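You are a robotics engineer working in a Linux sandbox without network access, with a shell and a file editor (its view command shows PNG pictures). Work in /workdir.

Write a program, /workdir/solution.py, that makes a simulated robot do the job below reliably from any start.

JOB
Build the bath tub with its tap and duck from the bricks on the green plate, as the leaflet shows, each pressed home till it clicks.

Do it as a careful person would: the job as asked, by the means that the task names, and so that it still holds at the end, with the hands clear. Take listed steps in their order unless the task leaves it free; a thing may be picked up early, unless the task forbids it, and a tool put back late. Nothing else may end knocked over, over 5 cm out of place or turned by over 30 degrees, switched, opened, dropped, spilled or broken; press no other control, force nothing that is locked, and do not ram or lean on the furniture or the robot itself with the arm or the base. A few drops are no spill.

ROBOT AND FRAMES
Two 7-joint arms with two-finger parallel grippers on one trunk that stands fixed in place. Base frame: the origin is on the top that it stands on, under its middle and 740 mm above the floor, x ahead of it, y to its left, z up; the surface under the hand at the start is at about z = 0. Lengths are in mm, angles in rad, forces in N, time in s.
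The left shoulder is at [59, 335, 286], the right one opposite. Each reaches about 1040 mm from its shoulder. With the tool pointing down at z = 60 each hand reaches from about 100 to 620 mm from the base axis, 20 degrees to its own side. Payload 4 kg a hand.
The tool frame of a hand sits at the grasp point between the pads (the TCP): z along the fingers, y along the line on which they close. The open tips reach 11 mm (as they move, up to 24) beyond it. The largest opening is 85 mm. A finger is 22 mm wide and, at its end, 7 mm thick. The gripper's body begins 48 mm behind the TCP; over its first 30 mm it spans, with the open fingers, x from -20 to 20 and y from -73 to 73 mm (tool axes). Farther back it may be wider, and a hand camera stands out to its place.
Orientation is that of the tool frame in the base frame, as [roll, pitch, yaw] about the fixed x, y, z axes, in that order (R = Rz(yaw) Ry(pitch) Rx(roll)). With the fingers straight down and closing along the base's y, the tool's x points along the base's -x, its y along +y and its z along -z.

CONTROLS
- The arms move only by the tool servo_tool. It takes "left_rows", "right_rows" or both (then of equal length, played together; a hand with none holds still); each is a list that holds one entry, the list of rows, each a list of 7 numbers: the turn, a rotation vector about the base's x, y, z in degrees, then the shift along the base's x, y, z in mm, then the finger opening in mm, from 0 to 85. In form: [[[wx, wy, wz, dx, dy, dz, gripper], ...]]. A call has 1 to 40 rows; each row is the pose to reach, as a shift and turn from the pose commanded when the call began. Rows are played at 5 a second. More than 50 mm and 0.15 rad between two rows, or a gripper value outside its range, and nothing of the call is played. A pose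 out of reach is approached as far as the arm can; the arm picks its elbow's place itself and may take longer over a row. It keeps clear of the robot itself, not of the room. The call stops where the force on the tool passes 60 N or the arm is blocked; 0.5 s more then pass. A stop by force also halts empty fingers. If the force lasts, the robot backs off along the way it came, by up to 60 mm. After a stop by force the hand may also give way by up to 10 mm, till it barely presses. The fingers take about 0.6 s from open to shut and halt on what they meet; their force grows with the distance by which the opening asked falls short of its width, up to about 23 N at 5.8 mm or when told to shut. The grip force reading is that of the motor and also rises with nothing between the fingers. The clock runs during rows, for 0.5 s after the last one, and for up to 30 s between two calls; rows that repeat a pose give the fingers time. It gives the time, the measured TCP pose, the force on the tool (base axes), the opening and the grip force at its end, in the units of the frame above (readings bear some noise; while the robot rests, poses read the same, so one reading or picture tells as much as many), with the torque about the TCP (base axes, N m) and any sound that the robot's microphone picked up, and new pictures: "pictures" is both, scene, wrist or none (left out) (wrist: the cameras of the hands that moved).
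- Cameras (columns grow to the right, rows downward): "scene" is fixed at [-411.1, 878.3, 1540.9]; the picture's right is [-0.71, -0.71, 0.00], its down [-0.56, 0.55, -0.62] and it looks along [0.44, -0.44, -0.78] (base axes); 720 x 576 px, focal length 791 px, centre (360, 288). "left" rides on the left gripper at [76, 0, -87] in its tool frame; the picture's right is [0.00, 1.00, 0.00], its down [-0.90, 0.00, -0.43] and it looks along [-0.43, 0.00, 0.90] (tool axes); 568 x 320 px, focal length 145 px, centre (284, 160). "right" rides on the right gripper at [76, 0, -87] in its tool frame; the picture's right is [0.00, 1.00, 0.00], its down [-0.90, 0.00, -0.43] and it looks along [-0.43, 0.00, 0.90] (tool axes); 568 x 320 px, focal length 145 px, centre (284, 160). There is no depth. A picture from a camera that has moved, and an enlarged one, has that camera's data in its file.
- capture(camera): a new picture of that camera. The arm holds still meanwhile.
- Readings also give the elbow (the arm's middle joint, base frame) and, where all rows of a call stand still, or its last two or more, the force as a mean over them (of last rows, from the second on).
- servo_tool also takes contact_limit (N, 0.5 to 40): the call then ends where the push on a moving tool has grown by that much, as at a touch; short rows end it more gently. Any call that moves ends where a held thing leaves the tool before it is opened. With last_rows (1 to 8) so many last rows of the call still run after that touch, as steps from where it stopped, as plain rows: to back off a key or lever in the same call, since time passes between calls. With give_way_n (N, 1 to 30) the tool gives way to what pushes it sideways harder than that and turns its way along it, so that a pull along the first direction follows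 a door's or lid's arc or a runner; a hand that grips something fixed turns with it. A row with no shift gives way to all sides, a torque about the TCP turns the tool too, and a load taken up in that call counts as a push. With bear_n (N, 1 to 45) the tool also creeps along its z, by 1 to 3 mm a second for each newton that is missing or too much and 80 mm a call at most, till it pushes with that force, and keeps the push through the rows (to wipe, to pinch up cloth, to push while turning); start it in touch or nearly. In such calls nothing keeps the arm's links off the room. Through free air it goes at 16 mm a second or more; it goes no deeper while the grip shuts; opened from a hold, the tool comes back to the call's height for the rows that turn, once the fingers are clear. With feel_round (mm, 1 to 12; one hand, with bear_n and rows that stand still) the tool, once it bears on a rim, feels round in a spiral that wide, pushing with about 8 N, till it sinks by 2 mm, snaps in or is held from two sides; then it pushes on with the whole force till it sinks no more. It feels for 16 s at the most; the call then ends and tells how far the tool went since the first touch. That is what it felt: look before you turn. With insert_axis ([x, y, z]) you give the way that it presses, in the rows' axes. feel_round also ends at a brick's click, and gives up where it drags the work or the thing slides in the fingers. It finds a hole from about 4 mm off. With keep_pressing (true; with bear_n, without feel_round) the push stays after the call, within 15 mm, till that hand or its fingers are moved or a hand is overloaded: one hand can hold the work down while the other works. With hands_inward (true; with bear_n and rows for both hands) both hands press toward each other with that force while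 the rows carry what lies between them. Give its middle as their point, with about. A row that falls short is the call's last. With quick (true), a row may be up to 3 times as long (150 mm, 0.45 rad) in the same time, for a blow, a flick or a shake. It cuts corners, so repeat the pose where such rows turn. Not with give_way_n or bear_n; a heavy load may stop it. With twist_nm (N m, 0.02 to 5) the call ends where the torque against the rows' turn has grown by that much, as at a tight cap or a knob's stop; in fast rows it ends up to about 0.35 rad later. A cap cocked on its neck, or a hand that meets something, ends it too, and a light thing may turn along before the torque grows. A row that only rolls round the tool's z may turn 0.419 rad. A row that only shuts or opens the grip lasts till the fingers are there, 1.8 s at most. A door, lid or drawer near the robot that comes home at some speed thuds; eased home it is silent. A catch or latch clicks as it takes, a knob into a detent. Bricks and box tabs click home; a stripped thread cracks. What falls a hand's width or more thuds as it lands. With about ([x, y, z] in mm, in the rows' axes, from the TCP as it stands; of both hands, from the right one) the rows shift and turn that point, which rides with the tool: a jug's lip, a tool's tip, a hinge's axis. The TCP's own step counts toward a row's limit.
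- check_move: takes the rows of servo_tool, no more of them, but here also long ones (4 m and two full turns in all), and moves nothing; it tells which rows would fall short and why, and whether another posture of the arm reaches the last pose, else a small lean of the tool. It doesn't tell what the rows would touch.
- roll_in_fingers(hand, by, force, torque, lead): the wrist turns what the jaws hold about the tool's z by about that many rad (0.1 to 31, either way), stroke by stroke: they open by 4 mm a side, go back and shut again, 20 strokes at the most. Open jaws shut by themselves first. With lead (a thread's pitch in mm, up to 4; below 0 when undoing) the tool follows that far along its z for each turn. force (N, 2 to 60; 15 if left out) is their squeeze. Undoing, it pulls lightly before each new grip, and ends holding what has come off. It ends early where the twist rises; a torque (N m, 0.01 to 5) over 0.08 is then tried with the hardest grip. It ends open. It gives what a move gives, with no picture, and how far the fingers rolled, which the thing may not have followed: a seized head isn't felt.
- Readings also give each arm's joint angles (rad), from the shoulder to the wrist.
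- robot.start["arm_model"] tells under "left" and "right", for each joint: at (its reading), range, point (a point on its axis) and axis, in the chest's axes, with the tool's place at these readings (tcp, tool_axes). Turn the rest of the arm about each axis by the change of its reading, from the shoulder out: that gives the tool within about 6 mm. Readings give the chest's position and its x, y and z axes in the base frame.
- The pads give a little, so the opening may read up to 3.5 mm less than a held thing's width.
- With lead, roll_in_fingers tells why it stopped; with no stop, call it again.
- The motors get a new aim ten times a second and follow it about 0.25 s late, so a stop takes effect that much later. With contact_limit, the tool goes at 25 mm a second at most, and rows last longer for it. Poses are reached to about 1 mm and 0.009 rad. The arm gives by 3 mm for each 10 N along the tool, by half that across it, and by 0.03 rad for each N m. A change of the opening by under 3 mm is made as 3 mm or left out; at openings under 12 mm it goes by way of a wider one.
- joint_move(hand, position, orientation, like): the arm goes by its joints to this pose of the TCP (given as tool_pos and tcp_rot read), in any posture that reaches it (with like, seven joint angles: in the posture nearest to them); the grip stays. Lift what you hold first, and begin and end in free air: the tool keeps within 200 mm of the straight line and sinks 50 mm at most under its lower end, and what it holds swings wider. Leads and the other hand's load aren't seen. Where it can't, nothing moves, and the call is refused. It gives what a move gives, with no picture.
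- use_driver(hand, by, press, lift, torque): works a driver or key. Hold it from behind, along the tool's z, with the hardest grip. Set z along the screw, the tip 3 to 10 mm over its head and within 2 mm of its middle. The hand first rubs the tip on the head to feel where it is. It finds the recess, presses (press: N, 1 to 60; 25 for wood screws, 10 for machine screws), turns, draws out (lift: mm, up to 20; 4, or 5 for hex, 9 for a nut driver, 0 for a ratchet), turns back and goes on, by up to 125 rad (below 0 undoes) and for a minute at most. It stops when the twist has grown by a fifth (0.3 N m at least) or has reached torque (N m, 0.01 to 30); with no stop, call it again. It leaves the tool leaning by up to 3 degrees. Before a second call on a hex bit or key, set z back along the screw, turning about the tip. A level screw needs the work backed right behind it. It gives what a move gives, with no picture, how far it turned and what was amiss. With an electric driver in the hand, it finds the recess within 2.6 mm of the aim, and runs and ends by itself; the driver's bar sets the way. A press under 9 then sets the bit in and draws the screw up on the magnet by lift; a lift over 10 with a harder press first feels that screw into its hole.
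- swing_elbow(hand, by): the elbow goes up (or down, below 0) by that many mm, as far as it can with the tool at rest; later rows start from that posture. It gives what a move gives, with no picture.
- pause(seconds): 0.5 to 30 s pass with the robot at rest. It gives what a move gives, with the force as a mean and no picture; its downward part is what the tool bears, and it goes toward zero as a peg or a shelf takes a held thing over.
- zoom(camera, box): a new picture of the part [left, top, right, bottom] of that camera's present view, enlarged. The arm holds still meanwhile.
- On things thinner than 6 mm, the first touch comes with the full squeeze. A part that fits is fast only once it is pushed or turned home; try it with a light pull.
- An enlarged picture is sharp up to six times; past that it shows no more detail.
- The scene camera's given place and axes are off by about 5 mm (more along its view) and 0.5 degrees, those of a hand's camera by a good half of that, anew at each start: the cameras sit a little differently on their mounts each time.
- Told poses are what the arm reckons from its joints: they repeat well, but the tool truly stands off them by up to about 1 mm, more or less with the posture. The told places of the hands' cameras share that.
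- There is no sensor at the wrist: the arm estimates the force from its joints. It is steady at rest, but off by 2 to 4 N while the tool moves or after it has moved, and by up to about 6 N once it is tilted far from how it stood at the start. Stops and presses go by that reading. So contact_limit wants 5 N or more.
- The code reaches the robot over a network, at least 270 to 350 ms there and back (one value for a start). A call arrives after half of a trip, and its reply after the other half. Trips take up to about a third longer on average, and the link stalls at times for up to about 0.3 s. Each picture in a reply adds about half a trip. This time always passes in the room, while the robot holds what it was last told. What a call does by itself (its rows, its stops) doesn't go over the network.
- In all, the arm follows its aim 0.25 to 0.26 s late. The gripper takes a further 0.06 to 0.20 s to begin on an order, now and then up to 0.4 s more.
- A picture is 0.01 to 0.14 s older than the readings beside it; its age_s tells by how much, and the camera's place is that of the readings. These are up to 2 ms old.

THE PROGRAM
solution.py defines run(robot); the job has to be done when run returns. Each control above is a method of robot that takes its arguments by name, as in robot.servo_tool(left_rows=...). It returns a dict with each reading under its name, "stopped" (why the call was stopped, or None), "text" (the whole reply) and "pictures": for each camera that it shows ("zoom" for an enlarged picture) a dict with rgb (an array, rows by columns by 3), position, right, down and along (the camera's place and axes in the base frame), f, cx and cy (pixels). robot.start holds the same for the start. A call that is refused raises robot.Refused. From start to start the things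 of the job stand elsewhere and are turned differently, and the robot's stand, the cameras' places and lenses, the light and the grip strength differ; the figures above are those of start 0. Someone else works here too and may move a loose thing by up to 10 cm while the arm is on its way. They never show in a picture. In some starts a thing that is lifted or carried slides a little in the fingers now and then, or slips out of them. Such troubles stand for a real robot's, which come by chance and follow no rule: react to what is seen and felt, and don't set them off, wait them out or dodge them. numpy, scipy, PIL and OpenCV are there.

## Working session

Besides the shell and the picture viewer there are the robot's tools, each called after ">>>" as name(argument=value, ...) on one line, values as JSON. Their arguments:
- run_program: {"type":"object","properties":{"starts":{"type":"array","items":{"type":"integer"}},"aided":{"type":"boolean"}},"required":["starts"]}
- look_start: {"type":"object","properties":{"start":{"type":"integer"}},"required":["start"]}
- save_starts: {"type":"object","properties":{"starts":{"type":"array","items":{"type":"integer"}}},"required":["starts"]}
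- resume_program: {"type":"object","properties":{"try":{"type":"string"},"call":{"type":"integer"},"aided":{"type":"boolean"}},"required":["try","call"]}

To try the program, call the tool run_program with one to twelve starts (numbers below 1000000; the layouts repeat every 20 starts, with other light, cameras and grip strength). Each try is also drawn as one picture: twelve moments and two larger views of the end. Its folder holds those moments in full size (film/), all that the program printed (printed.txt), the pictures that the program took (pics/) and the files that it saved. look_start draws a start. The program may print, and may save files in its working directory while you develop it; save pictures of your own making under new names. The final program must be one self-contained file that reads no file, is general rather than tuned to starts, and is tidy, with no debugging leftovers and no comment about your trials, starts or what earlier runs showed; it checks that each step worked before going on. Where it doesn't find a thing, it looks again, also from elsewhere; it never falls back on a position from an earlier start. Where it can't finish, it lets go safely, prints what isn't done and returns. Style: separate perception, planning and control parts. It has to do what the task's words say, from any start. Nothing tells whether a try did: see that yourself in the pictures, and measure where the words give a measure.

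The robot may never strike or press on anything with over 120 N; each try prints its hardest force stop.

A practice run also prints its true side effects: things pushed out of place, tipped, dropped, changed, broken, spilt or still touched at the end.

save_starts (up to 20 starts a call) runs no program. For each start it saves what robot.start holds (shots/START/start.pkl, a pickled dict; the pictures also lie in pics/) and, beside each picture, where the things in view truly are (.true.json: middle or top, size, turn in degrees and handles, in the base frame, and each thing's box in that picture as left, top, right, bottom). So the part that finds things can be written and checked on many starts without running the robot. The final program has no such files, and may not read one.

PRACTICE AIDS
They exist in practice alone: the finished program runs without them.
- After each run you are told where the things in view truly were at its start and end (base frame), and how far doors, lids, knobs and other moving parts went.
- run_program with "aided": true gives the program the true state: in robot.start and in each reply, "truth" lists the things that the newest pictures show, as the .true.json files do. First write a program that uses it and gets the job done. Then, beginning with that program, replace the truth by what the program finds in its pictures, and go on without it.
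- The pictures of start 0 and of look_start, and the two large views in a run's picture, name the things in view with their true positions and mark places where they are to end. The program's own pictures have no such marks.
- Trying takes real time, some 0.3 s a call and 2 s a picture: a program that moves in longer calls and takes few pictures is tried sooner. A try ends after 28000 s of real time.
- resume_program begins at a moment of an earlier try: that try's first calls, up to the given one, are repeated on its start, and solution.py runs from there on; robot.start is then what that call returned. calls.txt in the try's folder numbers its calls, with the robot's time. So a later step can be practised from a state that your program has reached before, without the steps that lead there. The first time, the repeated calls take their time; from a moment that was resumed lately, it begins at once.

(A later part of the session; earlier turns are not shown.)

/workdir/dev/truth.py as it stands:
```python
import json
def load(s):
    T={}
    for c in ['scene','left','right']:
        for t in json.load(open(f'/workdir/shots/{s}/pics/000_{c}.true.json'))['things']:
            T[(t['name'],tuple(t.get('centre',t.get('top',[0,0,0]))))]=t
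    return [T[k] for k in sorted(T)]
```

```bash
cd /workdir; python -c "
import pickle,numpy as np
np.set_printoptions(precision=3,suppress=True,linewidth=200)
s=pickle.load(open('shots/0/start.pkl','rb'))
print(s.keys())
import pprint
m=s['arm_model']
for side in ('left','right'):
    print(side, m[side].keys())
    for k,v in m[side].items(): print('  ',k,np.array(v).tolist())
print(s['text'][:1500])
"; head -c 3500 runs/007_start0/printed.txt; ls runs/007_start0; head -20 runs/007_start0/calls.txt | cut -c1-250
```

```text
dict_keys(['stopped', 'text', 'clock', 'left_tool_pos', 'left_tcp_rot', 'left_ft_force', 'left_wrist_torque', 'left_opening', 'left_grasp_force', 'left_joint angles', 'left_elbow', 'right_tool_pos', 'right_tcp_rot', 'right_ft_force', 'right_wrist_torque', 'right_opening', 'right_grasp_force', 'right_joint angles', 'right_elbow', 'chest position', 'chest axes', 'pictures', 'arm_model'])
left dict_keys(['at', 'range', 'point', 'axis', 'slides', 'tcp', 'tool_axes'])
   at [-0.11798, 0.27402, -0.60127, 1.74673, 0.1665, 1.17373, 2.61101]
   range [[-3.05433, 3.05433], [-2.19911, 2.19911], [-3.05433, 3.05433], [0.03491, 2.53073], [-3.05433, 3.05433], [-2.04204, 2.04204], [-3.05433, 3.05433]]
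   point [[60.0, 330.0, -128.3], [59.4, 335.3, 0.0], [115.1, 348.4, 202.6], [168.9, 349.4, 406.1], [331.7, 246.5, 326.1], [415.7, 197.0, 285.0], [415.4, 196.9, 117.5]]
   axis [[0.0, 0.0, -1.0], [-0.1177, 0.9931, 0.0], [0.2687, 0.0318, 0.9627], [0.4437, 0.883, -0.1531], [0.7947, -0.4666, -0.3883], [0.5062, 0.8624, -0.0004], [-0.0017, 0.0005, -1.0]]
   slides [False, False, False, False, False, False, False]
   tcp [415.1, 197.0, -24.5]
   tool_axes [[-1.0, 0.0001, 0.0017], [0.0001, 1.0, 0.0005], [-0.0017, 0.0005, -1.0]]
right dict_keys(['at', 'range', 'point', 'axis', 'slides', 'tcp', 'tool_axes'])
   at [-0.55484, 0.37263, -1.26397, 1.54549, 0.3564, 1.48353, 2.42147]
   range [[-3.05433, 3.05433], [-2.19911, 2.19911], [-3.05433, 3.05433], [0.03491, 2.53073], [-3.05433, 3.05433], [-2.04204, 2.04204], [-3.05433, 3.05433]]
   point [[60.0, -330.0, -128.3], [57.2, -334.6, 0.0], [118.9, -380.3, 196.0], [180.2, -416.0, 394.1], [332.5, -274.5, 378.4], [411.7, -204.8, 369.2], [411.8, -204.6, 201.8]]
   axis [[0.0, 0.0, 1.0], [0.5268, 0.85, 0.0], [-0.3094, 0.1917, -0.9314], [-0.5956, 0.7245, 0.347], [-0.7489, -0.657, 0.0863], [-0.6595, 0.7517, -0.0007], [-0.0011, 0.0, 1.0]]
   slides [False, False, False, False, False, False, False]
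   tcp [411.9, -204.6, 59.7]
   tool_axes [[-1.0, 0.0, -0.0011], [0.0, 1.0, 0.0], [0.0011, 0.0, -1.0]]
clock: 0.0
left_tool_pos: [415.1, 196.9, 261.2]
left_tcp_rot: [3.142, -0.002, -3.141]
left_ft_force: [0.0, 0.0, 0.0]
left_wrist_torque: [0.0, 0.0, 0.0]
left_opening: 85.1
left_grasp_force: 0.1
left_joint angles: [-0.119, 0.274, -0.6, 1.747, 0.166, 1.175, 2.611]
left_elbow: [169.0, 349.0, 692.2]
right_tool_pos: [412.1, -204.7, 345.4]
right_tcp_rot: [-3.141, 0.002, 3.142]
right_ft_force: [0.0, 0.0, 0.0]
right_wrist_torque: [0.0, 0.0, 0.0]
right_opening: 85.1
right_grasp_force: 0.1
right_joint angles: [-0.555, 0.372, -1.264, 1.545, 0.356, 1.484, 2.421]
right_elbow: [180.2, -415.9, 680.0]
chest position: [-0.0, 0.0, 285.8]
chest axes: [[1.0, 0.0, 0.0], [0.0, 1.0, 0.0], [0.0, 0.0, 1.0]]
Traceback (most recent call last):
  File "solution.py", line 77, in run
    zoom_at(robot,s,r['pictures'][s],tg+[0,0,zt-15],220)
    ~~~~~~~^^^^^^^^^^^^^^^^^^^^^^^^^^^^^^^^^^^^^^^^^^^^^
  File "solution.py", line 23, in zoom_at
    return robot.zoom(camera=cam,box=[int(max(0,u-hw)),int(max(0,v-hh)),int(min(W,u+hw)),int(min(H,v+hh))])
           ~~~~~~~~~~^^^^^^^^^^^^^^^^^^^^^^^^^^^^^^^^^^^^^^^^^^^^^^^^^^^^^^^^^^^^^^^^^^^^^^^^^^^^^^^^^^^^^^
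Refused: -435 is not a number from 0 to 320
calls.txt
film
film.png
log.txt
pics
printed.txt
solution.py
1 1.1 s servo_tool
2 4.1 s servo_tool
3 7.2 s servo_tool
4 10.2 s servo_tool
5 11.2 s servo_tool
6 14.3 s servo_tool
7 17.3 s servo_tool
8 20.4 s servo_tool
9 22.3 s servo_tool
10 23.7 s servo_tool
11 24.2 s zoom
12 26.4 s servo_tool
13 28.7 s servo_tool
14 30.9 s servo_tool
15 31.4 s zoom
16 34.6 s servo_tool
17 37.4 s servo_tool
18 39.0 s servo_tool
19 39.5 s zoom
20 41.1 s servo_tool
```

```bash
cd /workdir; cat shots/0/pics/000_scene.true.json | head -c 2500; echo; python - <<'E'
import sys; sys.path.insert(0,'dev')
from truth import load
for t in load(0): print(t['name'], t.get('centre',t.get('top')), t.get('size'), t.get('turn'), [k for k in t if k not in('name','centre','top','size','turn','box')])
E
```

```text
{"time_s": 0.0, "things": [{"name": "green base plate", "centre": [343.0, 77.0, 11.0], "size": [192.0, 96.0, 11.0], "yaw": 111.0, "tilt": 0, "foot_top_z": [6.0, 17.0], "box": [369, 289, 407, 333]}, {"name": "pink round brick", "centre": [352.0, 457.0, 12.0], "size": [32.0, 32.0, 23.0], "yaw": -102.0, "tilt": 0, "foot_top_z": [0.0, 23.0], "box": [240, 414, 256, 432]}, {"name": "pink round brick", "centre": [281.0, -112.0, 18.0], "size": [32.0, 32.0, 23.0], "yaw": 137.0, "tilt": 0, "foot_top_z": [6.0, 29.0], "box": [439, 286, 452, 301]}, {"name": "white two-by-eight brick", "centre": [415.0, -252.0, 18.0], "size": [128.0, 32.0, 23.0], "yaw": 127.0, "tilt": 0, "foot_top_z": [6.0, 29.0], "box": [434, 214, 451, 256]}, {"name": "white two-by-four brick", "centre": [319.0, 245.0, 18.0], "size": [64.0, 32.0, 23.0], "yaw": 92.0, "tilt": 0, "foot_top_z": [6.0, 29.0], "box": [314, 357, 344, 387]}, {"name": "white two-by-two brick", "centre": [429.0, 218.0, 18.0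], "size": [32.0, 32.0, 23.0], "yaw": 70.0, "tilt": 0, "foot_top_z": [6.0, 29.0], "box": [296, 327, 314, 346]}, {"name": "white two-by-four brick", "centre": [318.0, -328.0, 18.0], "size": [64.0, 32.0, 23.0], "yaw": -5.0, "tilt": 0, "foot_top_z": [6.0, 29.0], "box": [477, 227, 504, 251]}, {"name": "light blue two-by-four building plate", "centre": [318.0, -186.0, 11.0], "size": [64.0, 32.0, 11.0], "yaw": 91.0, "tilt": 0, "foot_top_z": [6.0, 17.0], "box": [441, 260, 467, 282]}, {"name": "light blue two-by-four building plate", "centre": [484.0, 364.0, 11.0], "size": [64.0, 32.0, 11.0], "yaw": -73.0, "tilt": 9, "foot_top_z": [0.0, 21.0], "box": [229, 347, 255, 376]}, {"name": "grey round brick", "centre": [186.0, 173.0, 12.0], "size": [32.0, 32.0, 23.0], "yaw": 88.0, "tilt": 0, "foot_top_z": [0.0, 23.0]}, {"name": "grey round brick", "centre": [262.0, -246.0, 18.0], "size": [32.0, 32.0, 23.0], "yaw": 30.0, "tilt": 0, "foot_top_z": [6.0, 29.0], "box": [480, 260, 493, 275]}, {"name": "grey two-by-three building plate", "centre": [236.0, 314.0, 11.0], "size": [48.0, 32.0, 11.0], "yaw": 92.0, "tilt": 0, "foot_top_z": [6.0, 17.0], "box": [320, 404, 345, 427]}, {"name": "yellow two-by-three brick", "centre": [409.0, 322.0, 18.0], "size": [48.0, 32.0, 23.0], "yaw": 128.0, "tilt": 0, "foot_top_z": [6.0, 29.0], "box": [268, 357, 286, 380]}, {"name": "orange two-by-three building plate", "centre": [202.0, -199.0, 8.0], "size": [48.0, 32.0, 11.0], "yaw": 112.0, "tilt": 7, "foot_top_z": [0.0, 17.0], "box": [484, 284, 502, 30
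brick tub leaflet [626.0, 305.0, 133.0] [420.0, 193.0, 265.0] None ['yaw', 'tilt', 'foot_top_z']
green base plate [343.0, 77.0, 11.0] [192.0, 96.0, 11.0] None ['yaw', 'tilt', 'foot_top_z']
grey round brick [186.0, 173.0, 12.0] [32.0, 32.0, 23.0] None ['yaw', 'tilt', 'foot_top_z']
grey round brick [262.0, -246.0, 18.0] [32.0, 32.0, 23.0] None ['yaw', 'tilt', 'foot_top_z']
grey two-by-three building plate [236.0, 314.0, 11.0] [48.0, 32.0, 11.0] None ['yaw', 'tilt', 'foot_top_z']
light blue two-by-four building plate [318.0, -186.0, 11.0] [64.0, 32.0, 11.0] None ['yaw', 'tilt', 'foot_top_z']
light blue two-by-four building plate [484.0, 364.0, 11.0] [64.0, 32.0, 11.0] None ['yaw', 'tilt', 'foot_top_z']
orange two-by-three building plate [202.0, -199.0, 8.0] [48.0, 32.0, 11.0] None ['yaw', 'tilt', 'foot_top_z']
pink round brick [281.0, -112.0, 18.0] [32.0, 32.0, 23.0] None ['yaw', 'tilt', 'foot_top_z']
pink round brick [352.0, 457.0, 12.0] [32.0, 32.0, 23.0] None ['yaw', 'tilt', 'foot_top_z']
white two-by-eight brick [415.0, -252.0, 18.0] [128.0, 32.0, 23.0] None ['yaw', 'tilt', 'foot_top_z']
white two-by-four brick [318.0, -328.0, 18.0] [64.0, 32.0, 23.0] None ['yaw', 'tilt', 'foot_top_z']
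white two-by-four brick [319.0, 245.0, 18.0] [64.0, 32.0, 23.0] None ['yaw', 'tilt', 'foot_top_z']
white two-by-two brick [429.0, 218.0, 18.0] [32.0, 32.0, 23.0] None ['yaw', 'tilt', 'foot_top_z']
yellow two-by-three brick [409.0, 322.0, 18.0] [48.0, 32.0, 23.0] None ['yaw', 'tilt', 'foot_top_z']
yellow two-by-two brick [185.0, 239.0, 12.0] [32.0, 32.0, 23.0] None ['yaw', 'tilt', 'foot_top_z']
```

View /workdir/start0/pics/000_scene.png

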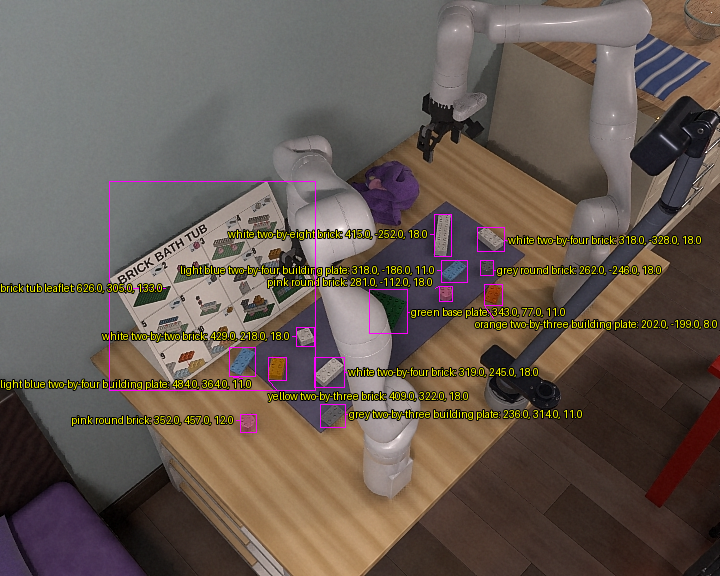

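```bash
cd /workdir; cat runs/007_start0/solution.py | sed -n 30,110p; cut -c1-190 runs/007_start0/log.txt | head -40
```

```text
('light blue',3,4,57.6,6.4),('light blue',7,4,57.6,6.4),('grey round',1,2,57.6,19.2),('grey round',1,2,76.8,19.2),('grey two-by-three',1,3,96,6.4),('yellow two-by-three',7,3,64,19.2),('orange',6,3,83.2,6.4),('yellow two-by-two',7,2,89.6,19.2)]
def wrap(a): return (a+180)%360-180
def run(robot):
    f=open('log.txt','w')
    arms={s:Arm(robot,s) for s in('left','right')}
    base={'left':np.array([60,330]),'right':np.array([60,-330])}
    def P(n,r): print(n,brief(r,A.side),file=f,flush=True); return r
    T=[t for t in robot.start['truth']]
    plate=[t for t in T if 'green' in t['name']][0]
    def bearing(s,p): return math.degrees(math.atan2(p[1]-base[s][1],p[0]-base[s][0]))
    yaw={'left':-180.,'right':180.}
    def go(A,p,y,tilt=None,**kw):
        b=bearing(A.side,p); y=b+wrap(y-b)
        n=int(abs(y-yaw[A.side])//100)+1; p0=A.p.copy(); y0=yaw[A.side]
        for k in range(1,n+1):
            r=A.go(p0+(np.array(p)-p0)*k/n,down(y0+(y-y0)*k/n),**(kw if k==n else {}))
        yaw[A.side]=y
        return r
    def best(s,p,y): 
        b=bearing(s,p); return min([y,y+180],key=lambda a:abs(wrap(a-b)))
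    park={'left':[300,600,300],'right':[300,-600,300]}
    for s in arms:
        go(arms[s],[arms[s].p[0],arms[s].p[1],330],180); go(arms[s],park[s],bearing(s,park[s]))
    last=None
    for k,(name,c0,n,z0,h) in enumerate(STEPS):
        t=[t for t in T if t['name'].startswith(name)][0]; T.remove(t)
        c=np.array(t['centre'],float)
        s=min([s for s in arms if 255<np.linalg.norm(c[:2]-base[s])<700],key=lambda s:np.linalg.norm(c[:2]-base[s]))
        if last and last!=s: go(arms[last],park[last],bearing(last,park[last]))
        last=s; A=arms[s]
        print('=====',k,name,t,file=f)
        zb=(t['foot_top_z'][0]+t['foot_top_z'][1])/2-(h+4.3)/2
        up=7 if h>10 else 1.2
        y=best(s,c,t['yaw'])
        if c[0]>450: y=t['yaw'] if abs(wrap(t['yaw']))>90 else t['yaw']+180
        go(A,[c[0],c[1],200],y,g=48)
        r=P('hover',A.go([c[0],c[1],90],pictures='wrist')); pic=r['pictures'][s]
        zoom_at(robot,s,pic,c,200)
        P('down',A.go([c[0],c[1],zb+up+23.3],step=15,hold=2))
        P('close',A.go(g=0,hold=3))
        r=P('lift',A.go([c[0],c[1],200],step=25,pictures='wrist'))
        zoom_at(robot,s,r['pictures'][s],A.p+[0,0,-15],150)
        a=math.radians(110.5); u=np.array([math.cos(a),math.sin(a),0]); 
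        tg=np.array([343,77,0])+u*16*(c0+n/2-6); zt=12.4+z0+up+23.3
        go(A,tg+[0,0,200],best(s,tg,110.5))
        off=u*2 if k in(4,5,7) else (-u*2 if k==8 else u*0)
        r=P('over',A.go(tg+off+[0,0,zt+30],pictures='wrist'))
        zoom_at(robot,s,r['pictures'][s],tg+[0,0,zt-15],220)
        A.go(tg+off+[0,0,zt+6],step=8)
        r=P('near',A.go(tg+[0,0,zt+6],hold=1))
        e=tg+[0,0,zt+6]-r[s+'_tool_pos']; tg=tg+e*[1,1,0]
        done=False
        for dz in (3,0,-3,-6,-9,-12,-15):
            r=P(f'dz{dz} (home {zt:.1f})',A.go(tg+[0,0,zt+dz],hold=1))
            if 'click' in r['text']: done=True; break
        if not done:
            A.go(tg+[0,0,zt+6],hold=1)
            r=P('feel',A.go(hold=5,bear_n=25,feel_round=4))
        sync(A,r)
        r=P('open',A.go(g=48,hold=2))
        sync(A,r)
        r=P('up',A.go(tg+[0,0,zt+60],down(yaw[s]),pictures='wrist'))
        zoom_at(robot,s,r['pictures'][s],tg+[0,0,zt-15],260)
        print('   ',[(x['name'],x['centre'],x['yaw'],x['tilt'],x['foot_top_z']) for x in r['truth'] if np.linalg.norm(np.array(x['centre'][:2])-tg[:2])<5 or 'green' in x['name']],tg,file=f,flush=True)
        A.go(tg+[0,0,220])
===== 0 pink round {'name': 'pink round brick', 'centre': [352.0, 457.0, 12.0], 'size': [32.0, 32.0, 23.0], 'yaw': -102.0, 'tilt': 0, 'foot_top_z': [0.0, 23.0]}
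hover t=23.7 p=[351.2, 456.8, 89.6] rot=[-3.14, 0.002, 1.361] F=[-0.3, -0.2, 2.6] o=48.3 g=0.1 stop=None ({}, [])
down t=26.4 p=[351.9, 457.1, 29.5] rot=[-3.141, 0.002, 1.361] F=[-0.9, -1.6, 3.4] o=48.3 g=0.0 stop=None ({}, [])
close t=28.7 p=[352.1, 457.2, 29.7] rot=[-3.141, 0.0, 1.361] F=[-1.1, -1.2, 3.6] o=31.5 g=23.3 stop=None ({}, [])
lift t=30.9 p=[351.1, 457.3, 200.1] rot=[-3.141, 0.0, 1.361] F=[-0.7, 0.1, 2.0] o=31.5 g=22.7 stop=None ({}, [])
over t=39.0 p=[359.4, 32.3, 72.2] rot=[-3.14, -0.002, -1.209] F=[-0.1, 0.1, 3.2] o=31.5 g=22.5 stop=None ({}, [])
near t=42.4 p=[359.2, 31.9, 48.9] rot=[-3.141, -0.002, -1.209] F=[-0.5, 0.7, 2.1] o=31.5 g=23.0 stop=None ({}, [])
dz3 (home 42.7) t=43.6 p=[360.4, 32.6, 45.5] rot=[-3.141, -0.002, -1.209] F=[-0.4, 0.0, 2.6] o=31.5 g=22.5 stop=None ({}, [])
dz0 (home 42.7) t=44.9 p=[360.4, 32.5, 45.1] rot=[-3.14, -0.002, -1.209] F=[-1.5, 1.1, 8.9] o=31.5 g=23.0 stop=None ({}, [])
dz-3 (home 42.7) t=46.1 p=[360.8, 32.3, 44.4] rot=[-3.14, -0.002, -1.209] F=[-2.0, 2.0, 12.6] o=31.5 g=23.2 stop=None ({}, [])
dz-6 (home 42.7) t=47.4 p=[360.9, 32.7, 41.9] rot=[-3.14, -0.002, -1.209] F=[-2.1, 2.6, 14.7] o=31.5 g=22.6 stop=None ({'heard': 'click'}, [])
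open t=49.4 p=[360.8, 32.6, 41.8] rot=[-3.141, -0.002, -1.209] F=[-0.2, -0.2, 2.2] o=48.3 g=0.0 stop=None ({}, [])
up t=50.8 p=[359.6, 32.1, 98.2] rot=[3.141, -0.001, -1.218] F=[-0.7, -0.5, 1.2] o=48.3 g=0.1 stop=None ({}, [])
    [('green base plate', [344.0, 77.0, 11.0], 111.0, 0, [6.0, 17.0]), ('pink round brick', [361.0, 32.0, 24.0], 110.0, 0, [12.0, 36.0])] [360.4199086   32.17946983   0.        ]
===== 1 pink round {'name': 'pink round brick', 'centre': [281.0, -112.0, 18.0], 'size': [32.0, 32.0, 23.0], 'yaw': 137.0, 'tilt': 0, 'foot_top_z': [6.0, 29.0]}
hover t=63.7 p=[281.0, -112.1, 90.3] rot=[3.135, 0.002, -0.749] F=[-0.8, 0.5, 1.1] o=48.3 g=0.1 stop=None ({}, [])
down t=66.4 p=[280.8, -111.7, 36.0] rot=[3.138, 0.0, -0.751] F=[0.2, 2.1, -1.2] o=48.1 g=0.1 stop=None ({}, [])
close t=68.2 p=[280.7, -111.8, 35.9] rot=[3.138, 0.0, -0.751] F=[0.2, 2.1, -1.2] o=31.5 g=22.9 stop=None ({}, [])
lift t=70.5 p=[280.3, -111.7, 200.4] rot=[3.14, 0.0, -0.751] F=[-0.7, 1.1, -1.6] o=31.5 g=22.6 stop=None ({}, [])
over t=78.8 p=[326.2, 122.5, 72.3] rot=[-3.14, -0.005, 1.925] F=[-0.3, 2.0, -0.3] o=31.5 g=23.3 stop=None ({}, [])
near t=82.2 p=[326.0, 121.8, 48.9] rot=[-3.14, -0.004, 1.925] F=[-1.2, 0.6, 0.1] o=31.5 g=22.7 stop=None ({}, [])
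dz3 (home 42.7) t=83.4 p=[326.0, 122.0, 46.7] rot=[3.141, -0.004, 1.925] F=[0.1, -0.5, 3.0] o=31.5 g=22.9 stop=None ({}, [])
dz0 (home 42.7) t=84.7 p=[326.0, 122.0, 46.7] rot=[3.141, -0.004, 1.925] F=[-0.7, -2.0, 8.4] o=31.5 g=22.5 stop=None ({}, [])
dz-3 (home 42.7) t=85.9 p=[326.0, 122.2, 46.6] rot=[3.14, -0.002, 1.925] F=[-1.5, -3.6, 13.9] o=31.5 g=23.0 stop=None ({}, [])
dz-6 (home 42.7) t=87.1 p=[325.9, 122.9, 46.1] rot=[3.138, -0.004, 1.925] F=[-1.5, -3.9, 17.5] o=31.5 g=23.0 stop=None ({}, [])
dz-9 (home 42.7) t=88.4 p=[325.6, 123.3, 44.8] rot=[3.133, -0.005, 1.927] F=[-1.4, -4.2, 20.6] o=32.0 g=22.6 stop=None ({}, [])
dz-12 (home 42.7) t=89.6 p=[325.6, 123.5, 44.1] rot=[3.131, -0.005, 1.929] F=[-1.6, -5.5, 23.8] o=32.0 g=22.8 stop=None ({}, [])
dz-15 (home 42.7) t=90.8 p=[326.0, 123.8, 43.4] rot=[3.13, -0.005, 1.929] F=[-1.9, -6.6, 27.4] o=32.0 g=22.9 stop=None ({}, [])
feel t=109.9 p=[326.3, 122.9, 40.3] rot=[3.14, -0.004, 1.93] F=[0.3, 0.9, 5.9] o=31.5 g=23.0 stop=None ({'the right tool went since the first touch': [-0.3, 0.7, -2.7]}, [])
open t=111.9 p=[326.4, 122.8, 40.3] rot=[3.141, -0.003, 1.932] F=[0.8, 0.4, -0.6] o=48.8 g=0.0 stop=None ({}, [])
up t=113.2 p=[326.3, 121.0, 98.7] rot=[3.14, -0.003, 1.93] F=[-0.6, 2.0, -1.4] o=48.8 g=0.1 stop=None ({}, [])
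    [('green base plate', [344.0, 78.0, 11.0], 110.0, 0, [6.0, 17.0]), ('pink round brick', [327.0, 123.0, 25.0], -71.0, 2, [12.0, 37.0])] [326.3800914  122.12053017   0.        ]
===== 2 white two-by-eight {'name': 'white two-by-eight brick', 'centre': [415.0, -252.0, 18.0], 'size': [128.0, 32.0, 23.0], 'yaw': 127.0, 'tilt': 0, 'foot_top_z': [6.0, 29.0]}
hover t=122.9 p=[414.6, -252.6, 85.2] rot=[3.142, 0.004, -0.92] F=[-1.0, 2.1, 0.7] o=48.8 g=0.0 stop=None ({}, [])
down t=125.6 p=[414.7, -252.8, 31.6] rot=[-3.14, 0.002, -0.92] F=[-1.1, 1.5, -0.4] o=48.8 g=0.0 stop=None ({}, [])
close t=127.6 p=[414.9, -252.8, 31.9] rot=[-3.138, 0.002, -0.92] F=[-1.1, 1.7, 1.0] o=31.5 g=23.1 stop=None ({}, [])
lift t=129.9 p=[414.6, -252.6, 196.3] rot=[-3.138, 0.002, -0.92] F=[-0.5, 1.5, -1.7] o=31.5 g=22.8 stop=None ({}, [])
over t=138.2 p=[342.7, 75.9, 87.7] rot=[3.14, 0.002, 1.932] F=[-1.9, 2.4, 0.6] o=31.5 g=23.0 stop=None ({}, [])
near t=141.5 p=[342.7, 75.7, 63.1] rot=[-3.142, 0.002, 1.932] F=[-0.8, 2.7, 0.5] o=31.5 g=23.1 stop=None ({}, [])
dz3 (home 61.9) t=142.8 p=[343.4, 77.8, 61.9] rot=[3.14, -0.002, 1.931] F=[-0.5, 0.4, 1.8] o=31.5 g=22.8 stop=None ({}, [])
```

```bash
cd /workdir; python - <<'E'
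import re
for l in open('runs/007_start0/log.txt'):
    if l.startswith('====='): print(); print(l[5:32].strip(), end=' | ')
    elif l.startswith(('dz','feel')):
        p=re.search(r'p=\[(.*?)\]',l).group(1).split(','); F=re.search(r'F=\[(.*?)\]',l).group(1).split(',')
        h=re.search(r'home ([\d.]+)',l)
        if h: home=float(h.group(1))
        c=re.search(r"'heard': '(.*?)'",l)
        print(f"{l.split()[0]}:{float(p[2])-home:.1f}/{float(F[2]):.0f}{'<'+c.group(1)+'>' if c else ''}",end=' ')
    elif l.startswith('    ['): print('\n      ',re.sub(r"\('green.*?\]\), ",'',l.strip())[:260],end='')
E
```

```text
0 pink round {'name': 'pin | dz3:2.8/3 dz0:2.4/9 dz-3:1.7/13 dz-6:-0.8/15<click> 
       [('pink round brick', [361.0, 32.0, 24.0], 110.0, 0, [12.0, 36.0])] [360.4199086   32.17946983   0.        ]
1 pink round {'name': 'pin | dz3:4.0/3 dz0:4.0/8 dz-3:3.9/14 dz-6:3.4/18 dz-9:2.1/21 dz-12:1.4/24 dz-15:0.7/27 feel:-2.4/6 
       [('pink round brick', [327.0, 123.0, 25.0], -71.0, 2, [12.0, 37.0])] [326.3800914  122.12053017   0.        ]
2 white two-by-eight {'nam | dz3:0.0/2 dz0:-0.3/8 dz-3:-0.5/14 dz-6:-2.4/16 dz-9:-4.5/18<click, click> 
       [('white two-by-eight brick', [343.0, 78.0, 43.0], -70.0, 0, [32.0, 55.0])] [343.3  78.3   0. ]
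3 white two-by-four {'name | dz3:-1.7/4 dz0:-1.8/9 dz-3:-2.0/16 dz-6:-4.6/17 dz-9:-6.1/19 dz-12:-8.7/21<click> 
       [('pink round brick', [361.0, 32.0, 24.0], 110.0, 0, [12.0, 36.0]), ('white two-by-four brick', [361.0, 32.0, 63.0], 110.0, 0, [51.0, 75.0])] [360.2199086   32.27946983   0.        ]
4 white two-by-two {'name' | dz3:-3.0/8 dz0:-3.1/15 dz-3:-3.2/20 dz-6:-5.7/22 dz-9:-8.0/24 dz-12:-8.5/30 dz-15:-9.8/34 feel:-9.1/9 
       [('white two-by-eight brick', [343.0, 76.0, 43.0], -70.0, 0, [32.0, 55.0]), ('white two-by-two brick', [343.0, 76.0, 66.0], -70.0, 0, [54.0, 78.0])] [343.5  76.6   0. ]
5 white two-by-four {'name | dz3:-2.7/5 dz0:-2.7/11 dz-3:-2.8/16 dz-6:-3.5/21 dz-9:-8.3/17 dz-12:-8.5/22 dz-15:-8.8/26 feel:-8.9/8 
       [('pink round brick', [326.0, 123.0, 24.0], -70.0, 0, [12.0, 36.0]), ('white two-by-four brick', [326.0, 123.0, 63.0], 110.0, 0, [51.0, 75.0])] [325.9800914  123.32053017   0.        ]
6 light blue {'name': 'lig | dz3:3.1/11<click> 
       [('light blue two-by-four building plate', [349.0, 63.0, 80.0], 111.0, 0, [74.0, 85.0])] [347.9066362   63.62648994   0.        ]
7 light blue {'name': 'lig | dz3:3.5/15 dz0:2.6/21<click> 
       [('pink round brick', [330.0, 122.0, 24.0], -70.0, 0, [12.0, 36.0]), ('white two-by-four brick', [330.0, 122.0, 63.0], 110.0, 0, [51.0, 74.0]), ('light blue two-by-four building plate', [327.0, 121.0, 79.0], 111.0, 0, [74.0, 85.0])] [326.5800914  120.12053017 
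8 grey round {'name': 'gre | dz3:2.5/8 dz0:1.5/13 dz-3:1.1/17 dz-6:1.0/24 dz-9:1.0/30 dz-12:0.7/34 dz-15:-8.3/21 feel:-8.4/6 
       [('grey round brick', [365.0, 16.0, 85.0], 110.0, 12, [70.0, 99.0])] [365.9265448   16.70595978   0.        ]
9 grey round {'name': 'gre | dz3:-1.3/7 dz0:-1.8/12 dz-3:-2.3/16 dz-6:-2.4/22 dz-9:-4.7/24 dz-12:-6.1/27 dz-15:-6.5/32 feel:-6.5/10 
       [('grey round brick', [366.0, 17.0, 85.0], 109.0, 12, [70.0, 100.0]), ('grey round brick', [365.0, 19.0, 106.0], 110.0, 2, [93.0, 118.0])] [365.6265448   17.90595978   0.        ]
10 grey two-by-three {'nam | dz3:4.1/10 dz0:2.7/14 dz-3:2.2/18<click> 
       [('grey two-by-three building plate', [363.0, 26.0, 118.0], 111.0, 2, [112.0, 124.0])] [361.7232267  25.0927148   0.       ]
11 yellow two-by-three {'n | dz3:4.1/16 dz0:4.1/23 dz-3:4.1/30 dz-6:3.9/37 dz-9:-4.2/25 dz-12:-4.4/29 dz-15:-5.0/36 feel:-4.9/12 
       [('yellow two-by-three brick', [330.0, 114.0, 96.0], 111.0, 0, [84.0, 108.0])] [329.5834095  115.33377514   0.        ]
12 orange {'name': 'orange | dz3:17.0/43 dz0:16.9/50 dz-3:16.6/56 dz-6:17.0/6 dz-9:16.9/12 dz-12:17.3/19 dz-15:17.2/25 feel:12.7/4<click> 
       [('green base plate', [355.0, 81.0, 11.0], 110.0, 0, [6.0, 17.0])] [334.2900457  100.96026508   0.        ]
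13 yellow two-by-two {'nam | 
```

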